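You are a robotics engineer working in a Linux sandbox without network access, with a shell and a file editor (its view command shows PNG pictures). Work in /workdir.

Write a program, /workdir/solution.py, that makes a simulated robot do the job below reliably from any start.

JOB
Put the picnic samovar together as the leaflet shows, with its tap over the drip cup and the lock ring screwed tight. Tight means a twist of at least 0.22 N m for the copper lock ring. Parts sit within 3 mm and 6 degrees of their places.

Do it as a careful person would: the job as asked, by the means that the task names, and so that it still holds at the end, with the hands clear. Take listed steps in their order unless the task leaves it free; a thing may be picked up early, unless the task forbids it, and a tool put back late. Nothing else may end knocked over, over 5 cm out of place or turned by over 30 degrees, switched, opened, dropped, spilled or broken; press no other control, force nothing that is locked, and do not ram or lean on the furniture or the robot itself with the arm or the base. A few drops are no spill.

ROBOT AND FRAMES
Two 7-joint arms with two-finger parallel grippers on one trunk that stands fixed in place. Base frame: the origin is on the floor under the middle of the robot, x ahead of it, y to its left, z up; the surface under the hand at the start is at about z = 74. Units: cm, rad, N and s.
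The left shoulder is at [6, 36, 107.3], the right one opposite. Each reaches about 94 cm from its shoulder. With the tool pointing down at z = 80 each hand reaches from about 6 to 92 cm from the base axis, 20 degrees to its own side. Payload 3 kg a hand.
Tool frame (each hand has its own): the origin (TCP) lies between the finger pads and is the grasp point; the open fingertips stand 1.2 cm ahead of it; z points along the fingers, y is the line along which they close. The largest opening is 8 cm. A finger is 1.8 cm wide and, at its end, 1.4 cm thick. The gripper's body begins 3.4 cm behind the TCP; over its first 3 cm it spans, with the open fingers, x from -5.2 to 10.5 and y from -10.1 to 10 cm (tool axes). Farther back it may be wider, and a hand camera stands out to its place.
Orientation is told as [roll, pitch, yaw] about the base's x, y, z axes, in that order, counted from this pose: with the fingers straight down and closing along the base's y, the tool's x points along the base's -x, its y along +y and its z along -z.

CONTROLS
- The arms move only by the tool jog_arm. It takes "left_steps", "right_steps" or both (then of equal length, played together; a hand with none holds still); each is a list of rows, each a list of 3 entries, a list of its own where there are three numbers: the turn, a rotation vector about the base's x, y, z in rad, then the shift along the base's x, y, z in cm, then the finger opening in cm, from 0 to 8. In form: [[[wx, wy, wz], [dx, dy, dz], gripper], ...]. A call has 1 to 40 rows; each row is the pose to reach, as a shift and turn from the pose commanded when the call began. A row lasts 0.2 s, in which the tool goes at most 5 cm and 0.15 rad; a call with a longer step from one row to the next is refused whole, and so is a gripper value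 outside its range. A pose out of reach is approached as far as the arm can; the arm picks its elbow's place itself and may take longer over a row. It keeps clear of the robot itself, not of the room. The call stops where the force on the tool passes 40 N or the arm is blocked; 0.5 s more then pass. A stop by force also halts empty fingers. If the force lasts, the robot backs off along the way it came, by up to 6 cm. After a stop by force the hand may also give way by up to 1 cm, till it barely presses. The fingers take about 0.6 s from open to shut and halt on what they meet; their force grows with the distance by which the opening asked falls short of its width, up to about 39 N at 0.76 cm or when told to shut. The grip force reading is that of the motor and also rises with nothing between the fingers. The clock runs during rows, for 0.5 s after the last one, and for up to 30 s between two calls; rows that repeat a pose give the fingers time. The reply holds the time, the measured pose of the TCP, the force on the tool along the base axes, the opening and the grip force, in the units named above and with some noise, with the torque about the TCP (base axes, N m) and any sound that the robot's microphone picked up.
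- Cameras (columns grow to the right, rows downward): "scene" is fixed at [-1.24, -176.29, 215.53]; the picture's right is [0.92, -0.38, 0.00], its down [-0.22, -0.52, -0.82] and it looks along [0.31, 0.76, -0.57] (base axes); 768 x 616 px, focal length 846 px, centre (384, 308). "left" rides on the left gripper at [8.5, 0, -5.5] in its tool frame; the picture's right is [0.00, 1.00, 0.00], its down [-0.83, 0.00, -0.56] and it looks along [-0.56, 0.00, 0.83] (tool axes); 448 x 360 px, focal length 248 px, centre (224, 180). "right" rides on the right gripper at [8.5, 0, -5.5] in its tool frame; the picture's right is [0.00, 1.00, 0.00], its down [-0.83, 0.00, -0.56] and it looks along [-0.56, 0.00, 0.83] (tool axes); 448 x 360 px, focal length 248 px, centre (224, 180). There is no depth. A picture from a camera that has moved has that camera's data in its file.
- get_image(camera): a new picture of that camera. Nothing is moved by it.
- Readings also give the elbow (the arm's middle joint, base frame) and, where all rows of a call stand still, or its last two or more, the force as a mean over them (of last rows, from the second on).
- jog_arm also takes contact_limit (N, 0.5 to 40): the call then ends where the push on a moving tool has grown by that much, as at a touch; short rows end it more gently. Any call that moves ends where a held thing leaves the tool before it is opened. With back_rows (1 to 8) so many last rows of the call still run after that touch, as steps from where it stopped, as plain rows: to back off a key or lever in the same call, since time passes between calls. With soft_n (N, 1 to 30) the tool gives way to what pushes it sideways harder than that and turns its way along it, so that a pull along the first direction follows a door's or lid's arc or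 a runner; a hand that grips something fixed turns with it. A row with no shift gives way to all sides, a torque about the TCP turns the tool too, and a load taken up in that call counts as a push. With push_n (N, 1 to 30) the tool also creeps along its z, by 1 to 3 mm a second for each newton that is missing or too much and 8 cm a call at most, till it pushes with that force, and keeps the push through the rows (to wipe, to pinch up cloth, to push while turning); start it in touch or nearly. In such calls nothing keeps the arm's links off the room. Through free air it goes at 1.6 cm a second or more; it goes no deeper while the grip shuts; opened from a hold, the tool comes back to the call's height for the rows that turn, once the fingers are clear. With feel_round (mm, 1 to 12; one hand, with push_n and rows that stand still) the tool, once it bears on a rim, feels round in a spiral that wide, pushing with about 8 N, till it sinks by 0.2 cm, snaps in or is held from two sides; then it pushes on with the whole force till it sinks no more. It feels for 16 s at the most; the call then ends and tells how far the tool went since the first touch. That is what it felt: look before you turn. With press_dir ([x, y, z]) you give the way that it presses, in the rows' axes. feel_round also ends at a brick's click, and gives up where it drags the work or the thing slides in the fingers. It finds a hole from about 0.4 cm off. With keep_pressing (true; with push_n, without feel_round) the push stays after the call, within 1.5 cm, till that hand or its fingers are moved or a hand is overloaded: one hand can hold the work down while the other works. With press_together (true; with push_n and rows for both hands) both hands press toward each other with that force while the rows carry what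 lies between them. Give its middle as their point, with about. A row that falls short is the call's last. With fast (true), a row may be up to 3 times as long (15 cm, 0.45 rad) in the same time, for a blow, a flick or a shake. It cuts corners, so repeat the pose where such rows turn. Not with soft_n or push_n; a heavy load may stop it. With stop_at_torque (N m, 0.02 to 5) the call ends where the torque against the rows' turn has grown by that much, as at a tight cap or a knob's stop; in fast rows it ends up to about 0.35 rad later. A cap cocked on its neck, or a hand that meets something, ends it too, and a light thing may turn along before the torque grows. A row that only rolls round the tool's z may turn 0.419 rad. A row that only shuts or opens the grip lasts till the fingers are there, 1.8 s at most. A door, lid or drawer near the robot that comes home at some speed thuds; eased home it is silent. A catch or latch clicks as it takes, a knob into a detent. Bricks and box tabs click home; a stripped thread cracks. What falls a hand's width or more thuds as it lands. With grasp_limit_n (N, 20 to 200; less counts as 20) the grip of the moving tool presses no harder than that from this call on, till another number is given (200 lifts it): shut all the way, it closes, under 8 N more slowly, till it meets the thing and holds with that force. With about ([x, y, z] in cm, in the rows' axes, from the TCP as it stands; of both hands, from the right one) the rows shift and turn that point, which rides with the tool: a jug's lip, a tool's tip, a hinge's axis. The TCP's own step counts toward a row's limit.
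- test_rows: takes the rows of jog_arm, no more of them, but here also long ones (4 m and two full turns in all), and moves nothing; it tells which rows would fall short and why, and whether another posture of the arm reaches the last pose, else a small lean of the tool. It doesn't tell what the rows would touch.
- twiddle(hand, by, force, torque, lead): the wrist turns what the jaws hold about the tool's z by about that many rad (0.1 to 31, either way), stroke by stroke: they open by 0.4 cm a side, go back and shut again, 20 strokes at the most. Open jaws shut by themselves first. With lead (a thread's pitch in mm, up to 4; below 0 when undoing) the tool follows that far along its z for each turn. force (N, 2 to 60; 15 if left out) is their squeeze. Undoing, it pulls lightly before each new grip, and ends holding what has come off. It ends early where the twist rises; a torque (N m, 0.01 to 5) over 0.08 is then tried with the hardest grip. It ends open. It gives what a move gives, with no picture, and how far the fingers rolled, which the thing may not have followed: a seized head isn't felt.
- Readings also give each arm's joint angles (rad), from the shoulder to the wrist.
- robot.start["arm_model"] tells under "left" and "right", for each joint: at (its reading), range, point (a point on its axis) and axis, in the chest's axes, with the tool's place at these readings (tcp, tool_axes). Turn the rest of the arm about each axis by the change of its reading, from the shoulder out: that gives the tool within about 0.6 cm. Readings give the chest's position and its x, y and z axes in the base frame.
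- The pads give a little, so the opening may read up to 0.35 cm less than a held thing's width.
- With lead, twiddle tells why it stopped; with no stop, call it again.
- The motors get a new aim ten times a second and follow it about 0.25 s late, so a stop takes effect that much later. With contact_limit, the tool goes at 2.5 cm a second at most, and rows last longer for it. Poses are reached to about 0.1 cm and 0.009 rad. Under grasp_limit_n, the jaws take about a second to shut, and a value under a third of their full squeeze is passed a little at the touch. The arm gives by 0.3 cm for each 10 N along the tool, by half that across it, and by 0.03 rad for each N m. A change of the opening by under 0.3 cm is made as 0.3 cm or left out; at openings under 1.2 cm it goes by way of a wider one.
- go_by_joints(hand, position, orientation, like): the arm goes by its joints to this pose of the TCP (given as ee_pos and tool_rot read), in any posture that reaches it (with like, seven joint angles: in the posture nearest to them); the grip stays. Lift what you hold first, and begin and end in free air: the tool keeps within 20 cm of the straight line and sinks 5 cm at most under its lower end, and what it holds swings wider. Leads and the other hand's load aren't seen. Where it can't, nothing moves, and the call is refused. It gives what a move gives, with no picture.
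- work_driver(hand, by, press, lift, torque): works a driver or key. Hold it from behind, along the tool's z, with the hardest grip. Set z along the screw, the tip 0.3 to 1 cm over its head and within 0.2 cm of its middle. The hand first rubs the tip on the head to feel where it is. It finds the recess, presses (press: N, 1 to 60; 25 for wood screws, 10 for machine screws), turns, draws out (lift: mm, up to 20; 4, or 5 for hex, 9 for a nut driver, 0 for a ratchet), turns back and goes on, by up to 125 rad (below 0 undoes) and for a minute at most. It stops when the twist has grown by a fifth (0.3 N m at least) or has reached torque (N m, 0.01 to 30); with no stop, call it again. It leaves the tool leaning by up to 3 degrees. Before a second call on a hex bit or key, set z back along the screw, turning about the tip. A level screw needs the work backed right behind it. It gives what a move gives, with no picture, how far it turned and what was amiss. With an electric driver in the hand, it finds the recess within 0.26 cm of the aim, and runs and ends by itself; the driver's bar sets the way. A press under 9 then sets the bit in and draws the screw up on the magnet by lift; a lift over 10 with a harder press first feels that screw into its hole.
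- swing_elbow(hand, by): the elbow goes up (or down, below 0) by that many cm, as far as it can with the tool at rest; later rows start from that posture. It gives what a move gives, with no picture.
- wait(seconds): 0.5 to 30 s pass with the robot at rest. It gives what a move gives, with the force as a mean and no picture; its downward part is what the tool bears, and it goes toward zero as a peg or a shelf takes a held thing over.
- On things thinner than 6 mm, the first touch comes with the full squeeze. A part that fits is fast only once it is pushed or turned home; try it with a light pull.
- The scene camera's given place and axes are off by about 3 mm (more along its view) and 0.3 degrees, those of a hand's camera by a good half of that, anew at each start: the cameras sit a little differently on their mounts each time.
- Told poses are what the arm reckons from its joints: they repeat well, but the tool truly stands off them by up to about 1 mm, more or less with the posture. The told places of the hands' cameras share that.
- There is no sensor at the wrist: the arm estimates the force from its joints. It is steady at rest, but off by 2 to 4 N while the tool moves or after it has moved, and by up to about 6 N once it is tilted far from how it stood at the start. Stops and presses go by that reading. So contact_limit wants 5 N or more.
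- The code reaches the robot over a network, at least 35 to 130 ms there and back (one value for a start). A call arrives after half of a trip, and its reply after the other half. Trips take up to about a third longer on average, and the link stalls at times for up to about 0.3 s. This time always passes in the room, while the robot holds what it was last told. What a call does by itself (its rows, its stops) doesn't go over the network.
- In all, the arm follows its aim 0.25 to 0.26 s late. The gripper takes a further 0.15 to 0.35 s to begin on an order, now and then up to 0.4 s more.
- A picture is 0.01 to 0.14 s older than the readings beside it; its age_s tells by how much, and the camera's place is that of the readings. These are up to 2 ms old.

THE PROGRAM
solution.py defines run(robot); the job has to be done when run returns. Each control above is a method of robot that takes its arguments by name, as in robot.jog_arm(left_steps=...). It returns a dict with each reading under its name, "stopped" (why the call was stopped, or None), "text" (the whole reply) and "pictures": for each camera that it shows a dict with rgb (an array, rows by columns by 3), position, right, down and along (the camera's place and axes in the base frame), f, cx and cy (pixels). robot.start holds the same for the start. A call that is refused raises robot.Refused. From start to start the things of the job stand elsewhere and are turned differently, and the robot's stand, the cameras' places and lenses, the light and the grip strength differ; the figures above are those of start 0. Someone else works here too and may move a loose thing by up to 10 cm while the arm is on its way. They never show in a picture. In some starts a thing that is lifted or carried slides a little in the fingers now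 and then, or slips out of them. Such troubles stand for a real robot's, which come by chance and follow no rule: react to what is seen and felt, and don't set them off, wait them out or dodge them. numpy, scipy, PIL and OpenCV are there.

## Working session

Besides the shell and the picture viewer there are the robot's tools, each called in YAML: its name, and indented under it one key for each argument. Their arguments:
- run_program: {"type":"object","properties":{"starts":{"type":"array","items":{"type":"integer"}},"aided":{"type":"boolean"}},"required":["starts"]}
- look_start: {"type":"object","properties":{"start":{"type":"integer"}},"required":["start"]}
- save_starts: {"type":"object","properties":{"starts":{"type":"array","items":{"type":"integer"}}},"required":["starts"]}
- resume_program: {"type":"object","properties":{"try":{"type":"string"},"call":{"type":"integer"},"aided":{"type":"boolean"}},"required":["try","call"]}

Start 0 reads:
time: 0.0
left_ee_pos: [59.41, 24.41, 99.82]
left_tool_rot: [0.0, 0.0, 0.0]
left_contact_force: [0.0, 0.0, 0.0]
left_torque: [0.0, 0.0, 0.0]
left_width: 8.01
left_gripper_force: 0.1
left_joint angles: [0.133, 0.08, 0.082, 2.168, -0.009, 0.895, 0.22]
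left_elbow: [16.6, 33.91, 138.09]
right_ee_pos: [58.35, -21.33, 103.07]
right_tool_rot: [-0.004, -0.004, 0.002]
right_contact_force: [0.0, 0.0, 0.0]
right_torque: [0.0, 0.0, 0.0]
right_width: 8.01
right_gripper_force: 0.1
right_joint angles: [0.194, 0.03, 0.082, 2.142, -0.009, 0.967, 0.279]
right_elbow: [14.81, -33.61, 138.61]
chest position: [0.0, -0.01, 107.29]
chest axes: [[1.0, -0.0004, 0.0], [0.0004, 1.0, 0.0], [0.0, 0.0, 1.0]]
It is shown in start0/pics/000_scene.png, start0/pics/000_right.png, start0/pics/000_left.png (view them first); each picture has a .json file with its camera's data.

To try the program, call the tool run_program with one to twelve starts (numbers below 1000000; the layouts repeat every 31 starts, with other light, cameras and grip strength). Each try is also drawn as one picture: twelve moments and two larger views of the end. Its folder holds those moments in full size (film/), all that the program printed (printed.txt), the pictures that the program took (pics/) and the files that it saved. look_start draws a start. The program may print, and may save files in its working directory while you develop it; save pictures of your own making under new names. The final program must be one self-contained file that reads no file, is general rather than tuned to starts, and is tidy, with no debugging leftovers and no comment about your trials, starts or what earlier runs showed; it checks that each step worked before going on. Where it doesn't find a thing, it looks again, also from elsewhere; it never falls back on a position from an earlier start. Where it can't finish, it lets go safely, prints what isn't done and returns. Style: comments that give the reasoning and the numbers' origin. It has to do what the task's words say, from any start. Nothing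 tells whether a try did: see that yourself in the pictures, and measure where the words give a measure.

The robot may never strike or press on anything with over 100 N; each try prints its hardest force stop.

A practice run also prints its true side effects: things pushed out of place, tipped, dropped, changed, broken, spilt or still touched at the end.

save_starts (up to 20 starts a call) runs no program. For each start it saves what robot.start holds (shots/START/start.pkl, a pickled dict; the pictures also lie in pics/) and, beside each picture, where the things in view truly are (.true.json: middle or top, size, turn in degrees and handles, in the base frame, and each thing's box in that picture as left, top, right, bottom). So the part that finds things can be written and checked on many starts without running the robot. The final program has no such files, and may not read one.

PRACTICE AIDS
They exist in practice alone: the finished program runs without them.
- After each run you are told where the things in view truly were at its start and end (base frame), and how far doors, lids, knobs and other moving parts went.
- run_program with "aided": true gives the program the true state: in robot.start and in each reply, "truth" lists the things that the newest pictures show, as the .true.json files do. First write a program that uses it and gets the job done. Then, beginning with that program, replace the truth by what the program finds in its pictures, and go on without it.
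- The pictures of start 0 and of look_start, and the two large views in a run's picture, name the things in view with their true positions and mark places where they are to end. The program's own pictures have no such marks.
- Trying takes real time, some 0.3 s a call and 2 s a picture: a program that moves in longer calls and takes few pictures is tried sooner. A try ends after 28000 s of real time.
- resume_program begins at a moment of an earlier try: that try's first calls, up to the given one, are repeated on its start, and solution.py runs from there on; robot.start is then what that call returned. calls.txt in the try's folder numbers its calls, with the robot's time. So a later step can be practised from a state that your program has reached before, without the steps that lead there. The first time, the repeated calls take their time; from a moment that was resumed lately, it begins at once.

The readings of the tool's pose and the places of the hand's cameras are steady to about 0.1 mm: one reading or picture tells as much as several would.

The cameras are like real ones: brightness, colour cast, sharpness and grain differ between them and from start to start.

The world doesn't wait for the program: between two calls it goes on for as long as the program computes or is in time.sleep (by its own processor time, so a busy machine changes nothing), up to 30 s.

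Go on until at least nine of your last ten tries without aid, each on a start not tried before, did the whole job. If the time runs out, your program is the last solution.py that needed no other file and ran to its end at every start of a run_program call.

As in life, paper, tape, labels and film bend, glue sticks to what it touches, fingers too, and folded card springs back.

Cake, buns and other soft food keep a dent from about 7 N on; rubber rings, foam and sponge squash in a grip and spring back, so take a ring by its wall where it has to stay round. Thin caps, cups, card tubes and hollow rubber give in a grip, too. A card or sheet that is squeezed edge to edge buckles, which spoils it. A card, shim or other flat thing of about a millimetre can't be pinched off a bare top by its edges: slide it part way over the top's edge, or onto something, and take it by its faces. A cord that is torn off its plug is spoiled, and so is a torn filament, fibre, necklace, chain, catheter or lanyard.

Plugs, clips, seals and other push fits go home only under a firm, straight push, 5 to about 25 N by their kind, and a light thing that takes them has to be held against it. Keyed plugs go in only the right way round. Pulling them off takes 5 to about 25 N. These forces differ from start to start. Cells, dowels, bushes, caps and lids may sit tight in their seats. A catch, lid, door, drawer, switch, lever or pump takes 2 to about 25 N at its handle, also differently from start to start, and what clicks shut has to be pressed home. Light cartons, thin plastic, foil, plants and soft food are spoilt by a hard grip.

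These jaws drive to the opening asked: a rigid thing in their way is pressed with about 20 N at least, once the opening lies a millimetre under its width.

```bash
cd /workdir; ls -laR . | head -50; cat start0/pics/*.json; nproc; free -g; python3 -V
```

```text
.:
total 16
drwxr-xr-x  4 agent agent 4096 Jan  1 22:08 .
drwxr-xr-x 22 root  root  4096 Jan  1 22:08 ..
drwxr-xr-x  2 agent agent 4096 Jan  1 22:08 pics
drwxr-xr-x  3 agent agent 4096 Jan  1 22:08 start0

./pics:
total 8
drwxr-xr-x 2 agent agent 4096 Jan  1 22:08 .
drwxr-xr-x 4 agent agent 4096 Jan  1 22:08 ..

./start0:
total 12
drwxr-xr-x 3 agent agent 4096 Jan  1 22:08 .
drwxr-xr-x 4 agent agent 4096 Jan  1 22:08 ..
drwxr-xr-x 2 agent agent 4096 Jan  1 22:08 pics

./start0/pics:
total 1408
drwxr-xr-x 2 agent agent   4096 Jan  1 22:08 .
drwxr-xr-x 3 agent agent   4096 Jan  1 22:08 ..
-rw-r--r-- 1 agent agent    191 Jan  1  1970 000_left.json
-rw-r--r-- 1 agent agent 221123 Jan  1  1970 000_left.png
-rw-r--r-- 1 agent agent    192 Jan  1  1970 000_right.json
-rw-r--r-- 1 agent agent 266354 Jan  1  1970 000_right.png
-rw-r--r-- 1 agent agent    198 Jan  1  1970 000_scene.json
-rw-r--r-- 1 agent agent 928239 Jan  1  1970 000_scene.png
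{"position": [50.72, 24.43, 105.29], "right": [0.0001, 1.0, -0.0002], "down": [0.8276, 0.0, 0.5614], "along": [0.5614, -0.0003, -0.8276], "f": 248.0, "cx": 224.0, "cy": 180.0, "age_s": 0.119}{"position": [49.78, -21.33, 108.57], "right": [-0.002, 1.0, -0.0049], "down": [0.825, 0.0044, 0.5651], "along": [0.5651, -0.003, -0.825], "f": 248.0, "cx": 224.0, "cy": 180.0, "age_s": 0.118}{"position": [-1.24, -176.29, 215.53], "right": [0.9242, -0.3819, 0.0], "down": [-0.2165, -0.5238, -0.8239], "along": [0.3147, 0.7614, -0.5667], "f": 846.2, "cx": 384.0, "cy": 308.0, "age_s": 0.124}2
               total        used        free      shared  buff/cache   available
Mem:               3           0           3           0           0           3
Swap:              0           0           0
Python 3.13.15
```

View /workdir/start0/pics/000_scene.png

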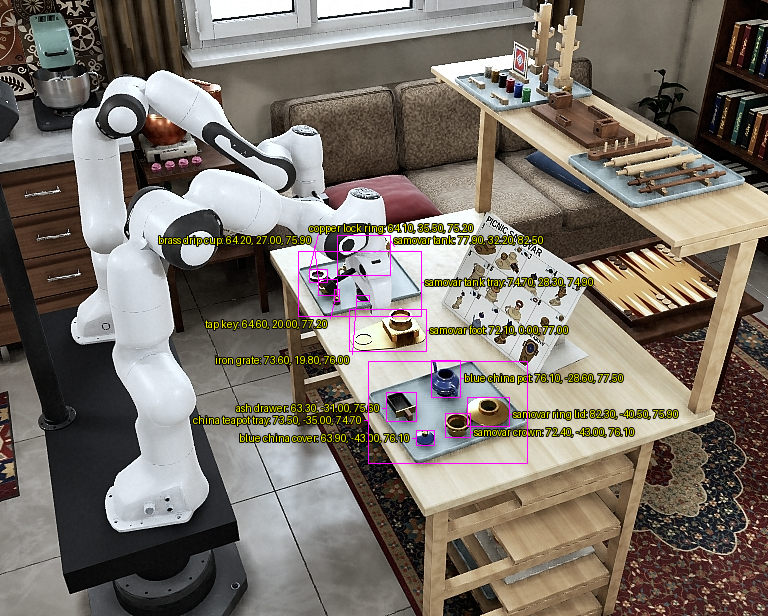

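View /workdir/start0/pics/000_left.png

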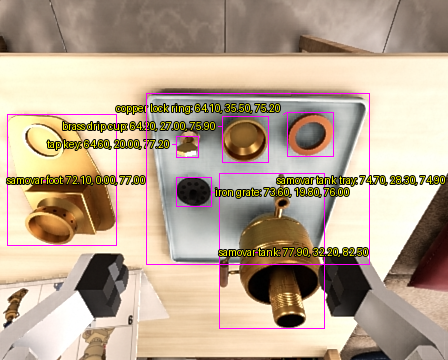

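View /workdir/start0/pics/000_right.png

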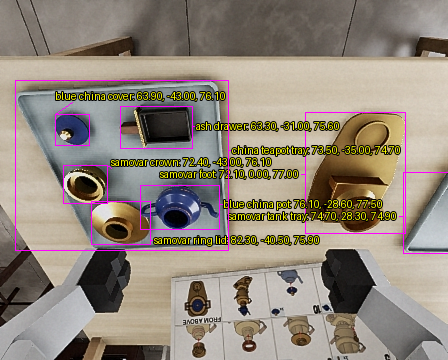

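save_starts:
  starts: [0,1,2,3,4,5,6,7,8,9,10,11,12,13,14,15,16,17,18,19]

```text
shots/0: start.pkl, pics/000_scene.true.json, pics/000_right.true.json, pics/000_left.true.json
shots/1: start.pkl, pics/000_scene.true.json, pics/000_right.true.json, pics/000_left.true.json
shots/2: start.pkl, pics/000_scene.true.json, pics/000_right.true.json, pics/000_left.true.json
shots/3: start.pkl, pics/000_scene.true.json, pics/000_right.true.json, pics/000_left.true.json
shots/4: start.pkl, pics/000_scene.true.json, pics/000_right.true.json, pics/000_left.true.json
shots/5: start.pkl, pics/000_scene.true.json, pics/000_right.true.json, pics/000_left.true.json
shots/6: start.pkl, pics/000_scene.true.json, pics/000_right.true.json, pics/000_left.true.json
shots/7: start.pkl, pics/000_scene.true.json, pics/000_right.true.json, pics/000_left.true.json
shots/8: start.pkl, pics/000_scene.true.json, pics/000_right.true.json, pics/000_left.true.json
shots/9: start.pkl, pics/000_scene.true.json, pics/000_right.true.json, pics/000_left.true.json
shots/10: start.pkl, pics/000_scene.true.json, pics/000_right.true.json, pics/000_left.true.json
shots/11: start.pkl, pics/000_scene.true.json, pics/000_right.true.json, pics/000_left.true.json
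shots/12: start.pkl, pics/000_scene.true.json, pics/000_right.true.json, pics/000_left.true.json
shots/13: start.pkl, pics/000_scene.true.json, pics/000_right.true.json, pics/000_left.true.json
shots/14: start.pkl, pics/000_scene.true.json, pics/000_right.true.json, pics/000_left.true.json
shots/15: start.pkl, pics/000_scene.true.json, pics/000_right.true.json, pics/000_left.true.json
shots/16: start.pkl, pics/000_scene.true.json, pics/000_right.true.json, pics/000_left.true.json
shots/17: start.pkl, pics/000_scene.true.json, pics/000_right.true.json, pics/000_left.true.json
shots/18: start.pkl, pics/000_scene.true.json, pics/000_right.true.json, pics/000_left.true.json
shots/19: start.pkl, pics/000_scene.true.json, pics/000_right.true.json, pics/000_left.true.json
```

```bash
cd /workdir; ls -R shots/0; for c in scene left right; do echo $c; cat shots/0/pics/000_$c.true.json; echo; done; python3 -c "
import pickle
s=pickle.load(open('shots/0/start.pkl','rb'))
for k,v in s.items():
    if k!='pictures': print(k, v)
print({k:{a:(b if a!='rgb' else b.shape) for a,b in v.items()} for k,v in s['pictures'].items()})
"; pip list 2>/dev/null
```

```text
shots/0:
pics
start.pkl

shots/0/pics:
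000_left.json
000_left.png
000_left.true.json
000_right.json
000_right.png
000_right.true.json
000_scene.json
000_scene.png
000_scene.true.json
scene
{"time_s": 0.0, "things": [{"name": "samovar foot", "centre": [72.1, 0.0, 77.0], "size": [13.0, 20.5, 6.0], "yaw": -93.0, "tilt": 0, "foot_top_z": [74.0, 80.0], "box": [349, 309, 426, 351]}, {"name": "ash drawer", "centre": [63.3, -31.0, 75.6], "size": [9.5, 5.4, 2.0], "yaw": -87.0, "tilt": 0, "foot_top_z": [74.6, 76.6], "box": [386, 392, 416, 421]}, {"name": "samovar tank", "centre": [77.9, 32.2, 82.5], "size": [16.9, 17.0, 15.8], "yaw": -91.0, "tilt": 0, "foot_top_z": [74.6, 90.4], "box": [337, 235, 390, 275]}, {"name": "iron grate", "centre": [73.6, 19.8, 76.0], "size": [5.2, 5.2, 2.8], "yaw": -91.0, "tilt": 0, "foot_top_z": [74.6, 77.4], "box": [356, 295, 369, 301]}, {"name": "samovar ring lid", "centre": [82.3, -40.5, 75.9], "size": [10.4, 10.4, 2.6], "yaw": -87.0, "tilt": 0, "foot_top_z": [74.6, 77.2], "box": [467, 397, 509, 426]}, {"name": "tap key", "centre": [64.6, 20.0, 77.2], "size": [2.6, 1.5, 5.2], "yaw": -91.0, "tilt": 0, "foot_top_z": [74.6, 79.8], "box": [334, 289, 339, 301]}, {"name": "brass drip cup", "centre": [64.2, 27.0, 75.9], "size": [5.7, 5.7, 2.6], "yaw": -91.0, "tilt": 0, "foot_top_z": [74.6, 77.2], "box": [318, 279, 337, 295]}, {"name": "samovar crown", "centre": [72.4, -43.0, 76.1], "size": [5.8, 5.8, 3.1], "yaw": -87.0, "tilt": 0, "foot_top_z": [74.6, 77.7], "box": [445, 413, 470, 437]}, {"name": "blue china cover", "centre": [63.9, -43.0, 76.1], "size": [4.5, 4.5, 3.0], "yaw": -87.0, "tilt": 0, "foot_top_z": [74.6, 77.6], "box": [416, 430, 434, 445]}, {"name": "blue china pot", "centre": [76.1, -28.6, 77.5], "size": [12.7, 7.4, 5.9], "yaw": -87.0, "tilt": 0, "foot_top_z": [74.6, 80.5], "box": [431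, 360, 460, 397]}, {"name": "copper lock ring", "centre": [64.1, 35.5, 75.2], "size": [5.6, 5.6, 1.2], "yaw": -91.0, "tilt": 0, "foot_top_z": [74.6, 75.8], "box": [309, 269, 327, 282]}, {"name": "samovar tank tray", "centre": [74.7, 28.3, 74.9], "size": [27.0, 31.0, 1.8], "yaw": -91.0, "tilt": 0, "foot_top_z": [74.0, 75.8], "box": [298, 251, 421, 316]}, {"name": "china teapot tray", "centre": [73.5, -35.0, 74.7], "size": [27.0, 31.0, 1.4], "yaw": -87.0, "tilt": 0, "foot_top_z": [74.0, 75.4], "box": [368, 361, 527, 463]}]}
left
{"time_s": 0.0, "things": [{"name": "samovar foot", "centre": [72.1, 0.0, 77.0], "size": [13.0, 20.5, 6.0], "yaw": -93.0, "tilt": 0, "foot_top_z": [74.0, 80.0], "box": [7, 114, 116, 245]}, {"name": "ash drawer", "centre": [63.3, -31.0, 75.6], "size": [9.5, 5.4, 2.0], "yaw": -87.0, "tilt": 0, "foot_top_z": [74.6, 76.6]}, {"name": "samovar tank", "centre": [77.9, 32.2, 82.5], "size": [16.9, 17.0, 15.8], "yaw": -91.0, "tilt": 0, "foot_top_z": [74.6, 90.4], "box": [219, 173, 324, 328]}, {"name": "iron grate", "centre": [73.6, 19.8, 76.0], "size": [5.2, 5.2, 2.8], "yaw": -91.0, "tilt": 0, "foot_top_z": [74.6, 77.4], "box": [176, 177, 211, 206]}, {"name": "samovar ring lid", "centre": [82.3, -40.5, 75.9], "size": [10.4, 10.4, 2.6], "yaw": -87.0, "tilt": 0, "foot_top_z": [74.6, 77.2]}, {"name": "tap key", "centre": [64.6, 20.0, 77.2], "size": [2.6, 1.5, 5.2], "yaw": -91.0, "tilt": 0, "foot_top_z": [74.6, 79.8], "box": [176, 136, 198, 157]}, {"name": "brass drip cup", "centre": [64.2, 27.0, 75.9], "size": [5.7, 5.7, 2.6], "yaw": -91.0, "tilt": 0, "foot_top_z": [74.6, 77.2], "box": [222, 116, 268, 162]}, {"name": "samovar crown", "centre": [72.4, -43.0, 76.1], "size": [5.8, 5.8, 3.1], "yaw": -87.0, "tilt": 0, "foot_top_z": [74.6, 77.7]}, {"name": "blue china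 cover", "centre": [63.9, -43.0, 76.1], "size": [4.5, 4.5, 3.0], "yaw": -87.0, "tilt": 0, "foot_top_z": [74.6, 77.6]}, {"name": "blue china pot", "centre": [76.1, -28.6, 77.5], "size": [12.7, 7.4, 5.9], "yaw": -87.0, "tilt": 0, "foot_top_z": [74.6, 80.5]}, {"name": "copper lock ring", "centre": [64.1, 35.5, 75.2], "size": [5.6, 5.6, 1.2], "yaw": -91.0, "tilt": 0, "foot_top_z": [74.6, 75.8], "box": [287, 112, 333, 156]}, {"name": "samovar tank tray", "centre": [74.7, 28.3, 74.9], "size": [27.0, 31.0, 1.8], "yaw": -91.0, "tilt": 0, "foot_top_z": [74.0, 75.8], "box": [146, 93, 369, 264]}, {"name": "china teapot tray", "centre": [73.5, -35.0, 74.7], "size": [27.0, 31.0, 1.4], "yaw": -87.0, "tilt": 0, "foot_top_z": [74.0, 75.4]}]}
right
{"time_s": 0.0, "things": [{"name": "samovar foot", "centre": [72.1, 0.0, 77.0], "size": [13.0, 20.5, 6.0], "yaw": -93.0, "tilt": 0, "foot_top_z": [74.0, 80.0], "box": [305, 112, 405, 233]}, {"name": "ash drawer", "centre": [63.3, -31.0, 75.6], "size": [9.5, 5.4, 2.0], "yaw": -87.0, "tilt": 0, "foot_top_z": [74.6, 76.6], "box": [120, 106, 192, 148]}, {"name": "samovar tank", "centre": [77.9, 32.2, 82.5], "size": [16.9, 17.0, 15.8], "yaw": -91.0, "tilt": 0, "foot_top_z": [74.6, 90.4]}, {"name": "iron grate", "centre": [73.6, 19.8, 76.0], "size": [5.2, 5.2, 2.8], "yaw": -91.0, "tilt": 0, "foot_top_z": [74.6, 77.4]}, {"name": "samovar ring lid", "centre": [82.3, -40.5, 75.9], "size": [10.4, 10.4, 2.6], "yaw": -87.0, "tilt": 0, "foot_top_z": [74.6, 77.2], "box": [91, 201, 150, 244]}, {"name": "tap key", "centre": [64.6, 20.0, 77.2], "size": [2.6, 1.5, 5.2], "yaw": -91.0, "tilt": 0, "foot_top_z": [74.6, 79.8]}, {"name": "brass drip cup", "centre": [64.2, 27.0, 75.9], "size": [5.7, 5.7, 2.6], "yaw": -91.0, "tilt": 0, "foot_top_z": [74.6, 77.2]}, {"name":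 "samovar crown", "centre": [72.4, -43.0, 76.1], "size": [5.8, 5.8, 3.1], "yaw": -87.0, "tilt": 0, "foot_top_z": [74.6, 77.7], "box": [63, 165, 107, 203]}, {"name": "blue china cover", "centre": [63.9, -43.0, 76.1], "size": [4.5, 4.5, 3.0], "yaw": -87.0, "tilt": 0, "foot_top_z": [74.6, 77.6], "box": [55, 114, 89, 145]}, {"name": "blue china pot", "centre": [76.1, -28.6, 77.5], "size": [12.7, 7.4, 5.9], "yaw": -87.0, "tilt": 0, "foot_top_z": [74.6, 80.5], "box": [140, 185, 219, 229]}, {"name": "copper lock ring", "centre": [64.1, 35.5, 75.2], "size": [5.6, 5.6, 1.2], "yaw": -91.0, "tilt": 0, "foot_top_z": [74.6, 75.8]}, {"name": "samovar tank tray", "centre": [74.7, 28.3, 74.9], "size": [27.0, 31.0, 1.8], "yaw": -91.0, "tilt": 0, "foot_top_z": [74.0, 75.8], "box": [403, 172, 448, 253]}, {"name": "china teapot tray", "centre": [73.5, -35.0, 74.7], "size": [27.0, 31.0, 1.4], "yaw": -87.0, "tilt": 0, "foot_top_z": [74.0, 75.4], "box": [15, 80, 228, 250]}]}
stopped None
text time: 0.0
left_ee_pos: [59.41, 24.41, 99.82]
left_tool_rot: [0.0, 0.0, 0.0]
left_contact_force: [0.0, 0.0, 0.0]
left_torque: [0.0, 0.0, 0.0]
left_width: 8.01
left_gripper_force: 0.1
left_joint angles: [0.133, 0.08, 0.082, 2.168, -0.009, 0.895, 0.22]
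left_elbow: [16.6, 33.91, 138.09]
right_ee_pos: [58.35, -21.33, 103.07]
right_tool_rot: [-0.004, -0.004, 0.002]
right_contact_force: [0.0, 0.0, 0.0]
right_torque: [0.0, 0.0, 0.0]
right_width: 8.01
right_gripper_force: 0.1
right_joint angles: [0.194, 0.03, 0.082, 2.142, -0.009, 0.967, 0.279]
right_elbow: [14.81, -33.61, 138.61]
chest position: [0.0, -0.01, 107.29]
chest axes: [[1.0, -0.0004, 0.0], [0.0004, 1.0, 0.0], [0.0, 0.0, 1.0]]
time 0.0
left_ee_pos [59.41, 24.41, 99.82]
left_tool_rot [0.0, 0.0, 0.0]
left_contact_force [0.0, 0.0, 0.0]
left_torque [0.0, 0.0, 0.0]
left_width 8.01
left_gripper_force 0.1
left_joint angles [0.133, 0.08, 0.082, 2.168, -0.009, 0.895, 0.22]
left_elbow [16.6, 33.91, 138.09]
right_ee_pos [58.35, -21.33, 103.07]
right_tool_rot [-0.004, -0.004, 0.002]
right_contact_force [0.0, 0.0, 0.0]
right_torque [0.0, 0.0, 0.0]
right_width 8.01
right_gripper_force 0.1
right_joint angles [0.194, 0.03, 0.082, 2.142, -0.009, 0.967, 0.279]
right_elbow [14.81, -33.61, 138.61]
chest position [0.0, -0.01, 107.29]
chest axes [[1.0, -0.0004, 0.0], [0.0004, 1.0, 0.0], [0.0, 0.0, 1.0]]
arm_model {'left': {'at': [0.13247, 0.07994, 0.08186, 2.16787, -0.00873, 0.89466, 0.21939], 'range': [[-2.86234, 2.86234], [-1.72788, 1.72788], [-2.86234, 2.86234], [0.10472, 3.03687], [-2.86234, 2.86234], [-0.57596, 3.12414], [-3.64774, 2.07694]], 'point': [[6.0, 36.0, 0.0], [6.0, 36.0, 0.0], [8.5, 35.67, 31.5], [16.54, 33.92, 30.84], [50.82, 26.35, 13.23], [50.82, 26.35, 13.23], [59.4, 24.44, 2.52]], 'axis': [[0.0, 0.0, -1.0], [0.132, 0.9912, 0.0], [-0.0792, 0.0105, -0.9968], [0.2123, 0.9772, -0.0065], [-0.761, 0.1695, 0.6262], [0.2176, 0.976, 0.0002], [0.0005, -0.0003, 1.0]], 'slides': [False, False, False, False, False, False, False], 'tcp': [59.4, 24.44, -7.48], 'tool_axes': [[-1.0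, 0.0, 0.0005], [0.0, 1.0, 0.0003], [-0.0005, 0.0003, -1.0]]}, 'right': {'at': [0.19373, 0.02967, 0.08221, 2.14187, -0.00908, 0.96744, 0.27925], 'range': [[-2.86234, 2.86234], [-1.72788, 1.72788], [-2.86234, 2.86234], [0.10472, 3.03687], [-2.86234, 2.86234], [-0.57596, 3.12414], [-3.64774, 2.07694]], 'point': [[6.0, -36.0, 0.0], [6.0, -36.0, 0.0], [6.92, -35.82, 31.59], [14.86, -33.57, 31.34], [49.81, -23.64, 16.45], [49.81, -23.64, 16.45], [58.31, -21.24, 5.77]], 'axis': [[0.0, 0.0, 1.0], [-0.1926, 0.9813, 0.0], [0.0291, 0.0057, 0.9996], [-0.2724, 0.9622, 0.0024], [0.7934, 0.2261, -0.5651], [-0.2773, 0.9608, -0.0051], [0.004, -0.0041, -1.0]], 'slides': [False, False, False, False, False, False, False], 'tcp': [58.35, -21.28, -4.23], 'tool_axes': [[-1.0, -0.0019, -0.004], [-0.0018, 1.0, -0.0041], [0.004, -0.0041, -1.0]]}}
{'scene': {'position': array([  -1.24, -176.29,  215.53]), 'right': array([ 0.9242, -0.3819,  0.    ]), 'down': array([-0.2165, -0.5238, -0.8239]), 'along': array([ 0.3147,  0.7614, -0.5667]), 'f': 846.2, 'cx': 384.0, 'cy': 308.0, 'age_s': 0.124, 'rgb': (616, 768, 3)}, 'right': {'position': array([ 49.78, -21.33, 108.57]), 'right': array([-0.002 ,  1.    , -0.0049]), 'down': array([0.825 , 0.0044, 0.5651]), 'along': array([ 0.5651, -0.003 , -0.825 ]), 'f': 248.0, 'cx': 224.0, 'cy': 180.0, 'age_s': 0.118, 'rgb': (360, 448, 3)}, 'left': {'position': array([ 50.72,  24.43, 105.29]), 'right': array([ 1.e-04,  1.e+00, -2.e-04]), 'down': array([0.8276, 0.    , 0.5614]), 'along': array([ 5.614e-01, -3.000e-04, -8.276e-01]), 'f': 248.0, 'cx': 224.0, 'cy': 180.0, 'age_s': 0.119, 'rgb': (360, 448, 3)}}
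```

```bash
cd /workdir; mkdir -p dev; python3 -c "
import json,pickle
for s in range(20):
    t=json.load(open(f'shots/{s}/pics/000_scene.true.json'))['things']
    st=pickle.load(open(f'shots/{s}/start.pkl','rb'))
    print('---',s, st['left_ee_pos'], st['right_ee_pos'], st['chest position'], st['pictures']['left']['f'], st['pictures']['scene']['f'], st['pictures']['scene']['position'])
    if s<7:
      for o in t: print('   ',o['name'],o['centre'],o['size'],o['yaw'],o['foot_top_z'])
"
python3 -c "
from PIL import Image
im=Image.open('/workdir/shots/0/pics/000_scene.png').crop((280,200,620,480)).resize((1360,1120),Image.LANCZOS); im.save('/workdir/dev/a.png')
ims=[Image.open(f'/workdir/shots/{s}/pics/000_scene.png').resize((512,411)) for s in range(1,13)]
M=Image.new('RGB',(512*4,411*3))
for i,m in enumerate(ims): M.paste(m,(512*(i%4),411*(i//4)))
M.save('/workdir/dev/b.png')
"
```

```text
--- 0 [59.41, 24.41, 99.82] [58.35, -21.33, 103.07] [0.0, -0.01, 107.29] 248.0 846.2 [  -1.24 -176.29  215.53]
    samovar foot [72.1, 0.0, 77.0] [13.0, 20.5, 6.0] -93.0 [74.0, 80.0]
    ash drawer [63.3, -31.0, 75.6] [9.5, 5.4, 2.0] -87.0 [74.6, 76.6]
    samovar tank [77.9, 32.2, 82.5] [16.9, 17.0, 15.8] -91.0 [74.6, 90.4]
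    iron grate [73.6, 19.8, 76.0] [5.2, 5.2, 2.8] -91.0 [74.6, 77.4]
    samovar ring lid [82.3, -40.5, 75.9] [10.4, 10.4, 2.6] -87.0 [74.6, 77.2]
    tap key [64.6, 20.0, 77.2] [2.6, 1.5, 5.2] -91.0 [74.6, 79.8]
    brass drip cup [64.2, 27.0, 75.9] [5.7, 5.7, 2.6] -91.0 [74.6, 77.2]
    samovar crown [72.4, -43.0, 76.1] [5.8, 5.8, 3.1] -87.0 [74.6, 77.7]
    blue china cover [63.9, -43.0, 76.1] [4.5, 4.5, 3.0] -87.0 [74.6, 77.6]
    blue china pot [76.1, -28.6, 77.5] [12.7, 7.4, 5.9] -87.0 [74.6, 80.5]
    copper lock ring [64.1, 35.5, 75.2] [5.6, 5.6, 1.2] -91.0 [74.6, 75.8]
    samovar tank tray [74.7, 28.3, 74.9] [27.0, 31.0, 1.8] -91.0 [74.0, 75.8]
    china teapot tray [73.5, -35.0, 74.7] [27.0, 31.0, 1.4] -87.0 [74.0, 75.4]
--- 1 [56.16, 19.54, 100.0] [56.35, -24.63, 104.91] [-0.01, -0.02, 107.31] 248.0 596.4 [ 56.11  56.32 154.46]
    samovar foot [80.5, -6.1, 77.0] [13.0, 20.5, 6.0] -109.0 [74.0, 80.0]
    ash drawer [64.3, -38.1, 75.6] [9.5, 5.4, 2.0] -82.0 [74.6, 76.6]
    samovar tank [76.2, 23.5, 82.5] [16.9, 17.0, 15.8] -89.0 [74.6, 90.4]
    iron grate [72.3, 10.9, 76.0] [5.2, 5.2, 2.8] -89.0 [74.6, 77.4]
    samovar ring lid [84.0, -46.1, 75.9] [10.4, 10.4, 2.6] -82.0 [74.6, 77.2]
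    tap key [63.3, 10.8, 77.2] [2.6, 1.5, 5.2] -89.0 [74.6, 79.8]
    brass drip cup [62.7, 17.8, 75.9] [5.7, 5.7, 2.6] -89.0 [74.6, 77.2]
    samovar crown [74.3, -49.4, 76.1] [5.8, 5.8, 3.1] -82.0 [74.6, 77.7]
    blue china cover [65.9, -50.0, 76.1] [4.5, 4.5, 3.0] -82.0 [74.6, 77.6]
    blue china pot [76.9, -34.7, 77.5] [12.7, 7.4, 5.9] -82.0 [74.6, 80.5]
    copper lock ring [62.3, 26.3, 75.2] [5.6, 5.6, 1.2] -89.0 [74.6, 75.8]
    samovar tank tray [73.2, 19.4, 74.9] [27.0, 31.0, 1.8] -89.0 [74.0, 75.8]
    china teapot tray [74.8, -41.3, 74.7] [27.0, 31.0, 1.4] -82.0 [74.0, 75.4]
--- 2 [58.91, 23.93, 109.58] [48.89, -21.72, 103.07] [-0.01, -0.02, 107.31] 248.0 573.0 [ 44.79 -64.75 156.73]
    samovar foot [72.3, 0.2, 77.0] [13.0, 20.5, 6.0] -91.0 [74.0, 80.0]
    ash drawer [65.6, -29.9, 75.6] [9.5, 5.4, 2.0] -86.0 [74.6, 76.6]
    samovar tank [77.8, 32.0, 82.5] [16.9, 17.0, 15.8] -82.0 [74.6, 90.4]
    iron grate [75.5, 19.0, 76.0] [5.2, 5.2, 2.8] -82.0 [74.6, 77.4]
    samovar ring lid [84.8, -39.0, 75.9] [10.4, 10.4, 2.6] -86.0 [74.6, 77.2]
    tap key [66.6, 17.7, 77.2] [2.6, 1.5, 5.2] -82.0 [74.6, 79.8]
    brass drip cup [65.1, 24.6, 75.9] [5.7, 5.7, 2.6] -82.0 [74.6, 77.2]
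    samovar crown [75.0, -41.8, 76.1] [5.8, 5.8, 3.1] -86.0 [74.6, 77.7]
    blue china cover [66.5, -41.9, 76.1] [4.5, 4.5, 3.0] -86.0 [74.6, 77.6]
    blue china pot [78.4, -27.3, 77.5] [12.7, 7.4, 5.9] -86.0 [74.6, 80.5]
    copper lock ring [63.6, 33.0, 75.2] [5.6, 5.6, 1.2] -82.0 [74.6, 75.8]
    samovar tank tray [75.3, 27.6, 74.9] [27.0, 31.0, 1.8] -82.0 [74.0, 75.8]
    china teapot tray [75.9, -33.7, 74.7] [27.0, 31.0, 1.4] -86.0 [74.0, 75.4]
--- 3 [50.5, 19.42, 100.59] [63.92, -23.2, 101.9] [-0.03, -0.0, 107.3] 248.0 846.2 [  7.5  -88.16 167.79]
    samovar foot [79.9, 2.2, 77.0] [13.0, 20.5, 6.0] -108.0 [74.0, 80.0]
    ash drawer [64.5, -28.9, 75.6] [9.5, 5.4, 2.0] -91.0 [74.6, 76.6]
    samovar tank [76.3, 31.7, 82.5] [16.9, 17.0, 15.8] -88.0 [74.6, 90.4]
    iron grate [72.8, 19.0, 76.0] [5.2, 5.2, 2.8] -88.0 [74.6, 77.4]
    samovar ring lid [82.9, -39.7, 75.9] [10.4, 10.4, 2.6] -91.0 [74.6, 77.2]
    tap key [63.8, 18.7, 77.2] [2.6, 1.5, 5.2] -88.0 [74.6, 79.8]
    brass drip cup [63.0, 25.6, 75.9] [5.7, 5.7, 2.6] -88.0 [74.6, 77.2]
    samovar crown [72.9, -41.6, 76.1] [5.8, 5.8, 3.1] -91.0 [74.6, 77.7]
    blue china cover [64.4, -41.0, 76.1] [4.5, 4.5, 3.0] -91.0 [74.6, 77.6]
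    blue china pot [77.5, -27.4, 77.5] [12.7, 7.4, 5.9] -91.0 [74.6, 80.5]
    copper lock ring [62.3, 34.1, 75.2] [5.6, 5.6, 1.2] -88.0 [74.6, 75.8]
    china teapot tray [74.5, -33.6, 74.7] [27.0, 31.0, 1.4] -91.0 [74.0, 75.4]
    samovar tank tray [73.4, 27.6, 74.9] [27.0, 31.0, 1.8] -88.0 [74.0, 75.8]
--- 4 [53.4, 23.18, 99.46] [54.12, -22.6, 105.83] [-0.0, 0.02, 107.3] 248.0 846.2 [ 25.79  77.12 188.05]
    samovar foot [69.7, -4.3, 77.0] [13.0, 20.5, 6.0] -91.0 [74.0, 80.0]
    ash drawer [64.5, -28.5, 75.6] [9.5, 5.4, 2.0] -92.0 [74.6, 76.6]
    samovar tank [76.7, 32.5, 82.5] [16.9, 17.0, 15.8] -92.0 [74.6, 90.4]
    iron grate [72.1, 20.2, 76.0] [5.2, 5.2, 2.8] -92.0 [74.6, 77.4]
    samovar ring lid [82.7, -39.6, 75.9] [10.4, 10.4, 2.6] -92.0 [74.6, 77.2]
    tap key [63.1, 20.5, 77.2] [2.6, 1.5, 5.2] -92.0 [74.6, 79.8]
    brass drip cup [62.9, 27.5, 75.9] [5.7, 5.7, 2.6] -92.0 [74.6, 77.2]
    samovar crown [72.6, -41.3, 76.1] [5.8, 5.8, 3.1] -92.0 [74.6, 77.7]
    blue china cover [64.1, -40.6, 76.1] [4.5, 4.5, 3.0] -92.0 [74.6, 77.6]
    blue china pot [77.5, -27.2, 77.5] [12.7, 7.4, 5.9] -92.0 [74.6, 80.5]
    copper lock ring [63.0, 36.0, 75.2] [5.6, 5.6, 1.2] -92.0 [74.6, 75.8]
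    samovar tank tray [73.5, 28.6, 74.9] [27.0, 31.0, 1.8] -92.0 [74.0, 75.8]
    china teapot tray [74.3, -33.4, 74.7] [27.0, 31.0, 1.4] -92.0 [74.0, 75.4]
--- 5 [62.38, 21.86, 99.0] [59.82, -27.95, 98.72] [-0.01, 0.01, 107.29] 248.0 846.2 [ -3.12 -88.88 219.45]
    samovar foot [71.1, -1.8, 77.0] [13.0, 20.5, 6.0] -97.0 [74.0, 80.0]
    ash drawer [64.2, -28.2, 75.6] [9.5, 5.4, 2.0] -96.0 [74.6, 76.6]
    samovar tank [77.4, 31.0, 82.5] [16.9, 17.0, 15.8] -93.0 [74.6, 90.4]
    iron grate [72.6, 18.8, 76.0] [5.2, 5.2, 2.8] -93.0 [74.6, 77.4]
    samovar ring lid [81.5, -40.7, 75.9] [10.4, 10.4, 2.6] -96.0 [74.6, 77.2]
    tap key [63.6, 19.3, 77.2] [2.6, 1.5, 5.2] -93.0 [74.6, 79.8]
    brass drip cup [63.5, 26.3, 75.9] [5.7, 5.7, 2.6] -93.0 [74.6, 77.2]
    samovar crown [71.3, -41.6, 76.1] [5.8, 5.8, 3.1] -96.0 [74.6, 77.7]
    blue china cover [62.9, -40.2, 76.1] [4.5, 4.5, 3.0] -96.0 [74.6, 77.6]
    blue china pot [77.3, -27.9, 77.5] [12.7, 7.4, 5.9] -96.0 [74.6, 80.5]
    copper lock ring [63.7, 34.8, 75.2] [5.6, 5.6, 1.2] -93.0 [74.6, 75.8]
    samovar tank tray [74.1, 27.2, 74.9] [27.0, 31.0, 1.8] -93.0 [74.0, 75.8]
    china teapot tray [73.7, -33.8, 74.7] [27.0, 31.0, 1.4] -96.0 [74.0, 75.4]
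--- 6 [64.2, 26.96, 100.32] [53.99, -25.29, 100.26] [0.01, -0.02, 107.3] 248.0 846.2 [  13.64 -138.32  185.15]
    samovar foot [77.3, -12.2, 77.0] [13.0, 20.5, 6.0] -74.0 [74.0, 80.0]
    ash drawer [69.5, -34.6, 75.6] [9.5, 5.4, 2.0] -95.0 [74.6, 76.6]
    samovar tank [81.5, 28.2, 82.5] [16.9, 17.0, 15.8] -88.0 [74.6, 90.4]
    iron grate [77.9, 15.5, 76.0] [5.2, 5.2, 2.8] -88.0 [74.6, 77.4]
    samovar ring lid [87.1, -46.6, 75.9] [10.4, 10.4, 2.6] -95.0 [74.6, 77.2]
    tap key [68.9, 15.1, 77.2] [2.6, 1.5, 5.2] -88.0 [74.6, 79.8]
    brass drip cup [68.2, 22.1, 75.9] [5.7, 5.7, 2.6] -88.0 [74.6, 77.2]
    samovar crown [76.9, -47.8, 76.1] [5.8, 5.8, 3.1] -95.0 [74.6, 77.7]
    blue china cover [68.5, -46.6, 76.1] [4.5, 4.5, 3.0] -95.0 [74.6, 77.6]
    blue china pot [82.6, -34.0, 77.5] [12.7, 7.4, 5.9] -95.0 [74.6, 80.5]
    copper lock ring [67.5, 30.6, 75.2] [5.6, 5.6, 1.2] -88.0 [74.6, 75.8]
    samovar tank tray [78.6, 24.0, 74.9] [27.0, 31.0, 1.8] -88.0 [74.0, 75.8]
    china teapot tray [79.1, -39.9, 74.7] [27.0, 31.0, 1.4] -95.0 [74.0, 75.4]
--- 7 [52.78, 29.74, 108.54] [54.98, -22.48, 102.14] [0.0, -0.0, 107.29] 248.0 823.4 [  8.58 -55.85 190.05]
--- 8 [32.66, 68.44, 101.89] [51.74, -14.8, 103.81] [-0.01, 0.02, 107.3] 248.0 756.4 [ 41.44  91.02 166.57]
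--- 9 [57.59, 20.31, 104.83] [49.98, -20.72, 109.65] [0.0, -0.0, 107.3] 248.0 658.3 [ 47.43  47.41 170.42]
--- 10 [53.11, 26.69, 102.49] [61.93, -25.43, 108.57] [-0.0, 0.0, 107.3] 248.0 626.9 [ 74.45  80.7  142.85]
--- 11 [48.99, 18.53, 104.89] [51.73, -19.68, 103.04] [0.02, 0.0, 107.31] 248.0 846.2 [ -0.2  -84.48 161.95]
--- 12 [58.75, 18.56, 106.74] [53.97, -20.19, 99.1] [0.01, 0.0, 107.3] 248.0 646.6 [ 63.78 -84.26 140.71]
--- 13 [62.05, 21.56, 107.17] [54.91, -32.76, 107.33] [0.01, -0.01, 107.3] 248.0 591.8 [ 58.57 -83.75 152.97]
--- 14 [58.83, 15.43, 105.08] [53.55, -24.98, 109.58] [0.0, 0.01, 107.3] 248.0 846.2 [ -7.37 -81.59 174.45]
--- 15 [61.42, 14.7, 99.94] [54.37, -21.55, 103.28] [-0.03, 0.0, 107.3] 248.0 583.9 [ 65.37 -75.21 159.23]
--- 16 [46.21, 23.81, 107.12] [51.22, -19.21, 105.03] [-0.0, 0.01, 107.3] 248.0 656.3 [ 44.2   66.94 155.74]
--- 17 [51.59, 20.81, 108.64] [61.69, -28.26, 105.36] [-0.0, -0.01, 107.3] 248.0 686.3 [ 57.33  76.81 137.94]
--- 18 [48.79, 19.17, 104.67] [64.16, -26.2, 104.56] [-0.0, -0.01, 107.3] 248.0 846.2 [ 52.6   87.31 178.85]
--- 19 [64.02, 26.94, 104.85] [61.81, -30.53, 104.94] [-0.0, 0.0, 107.3] 248.0 692.5 [ 45.95  -7.99 185.25]
```

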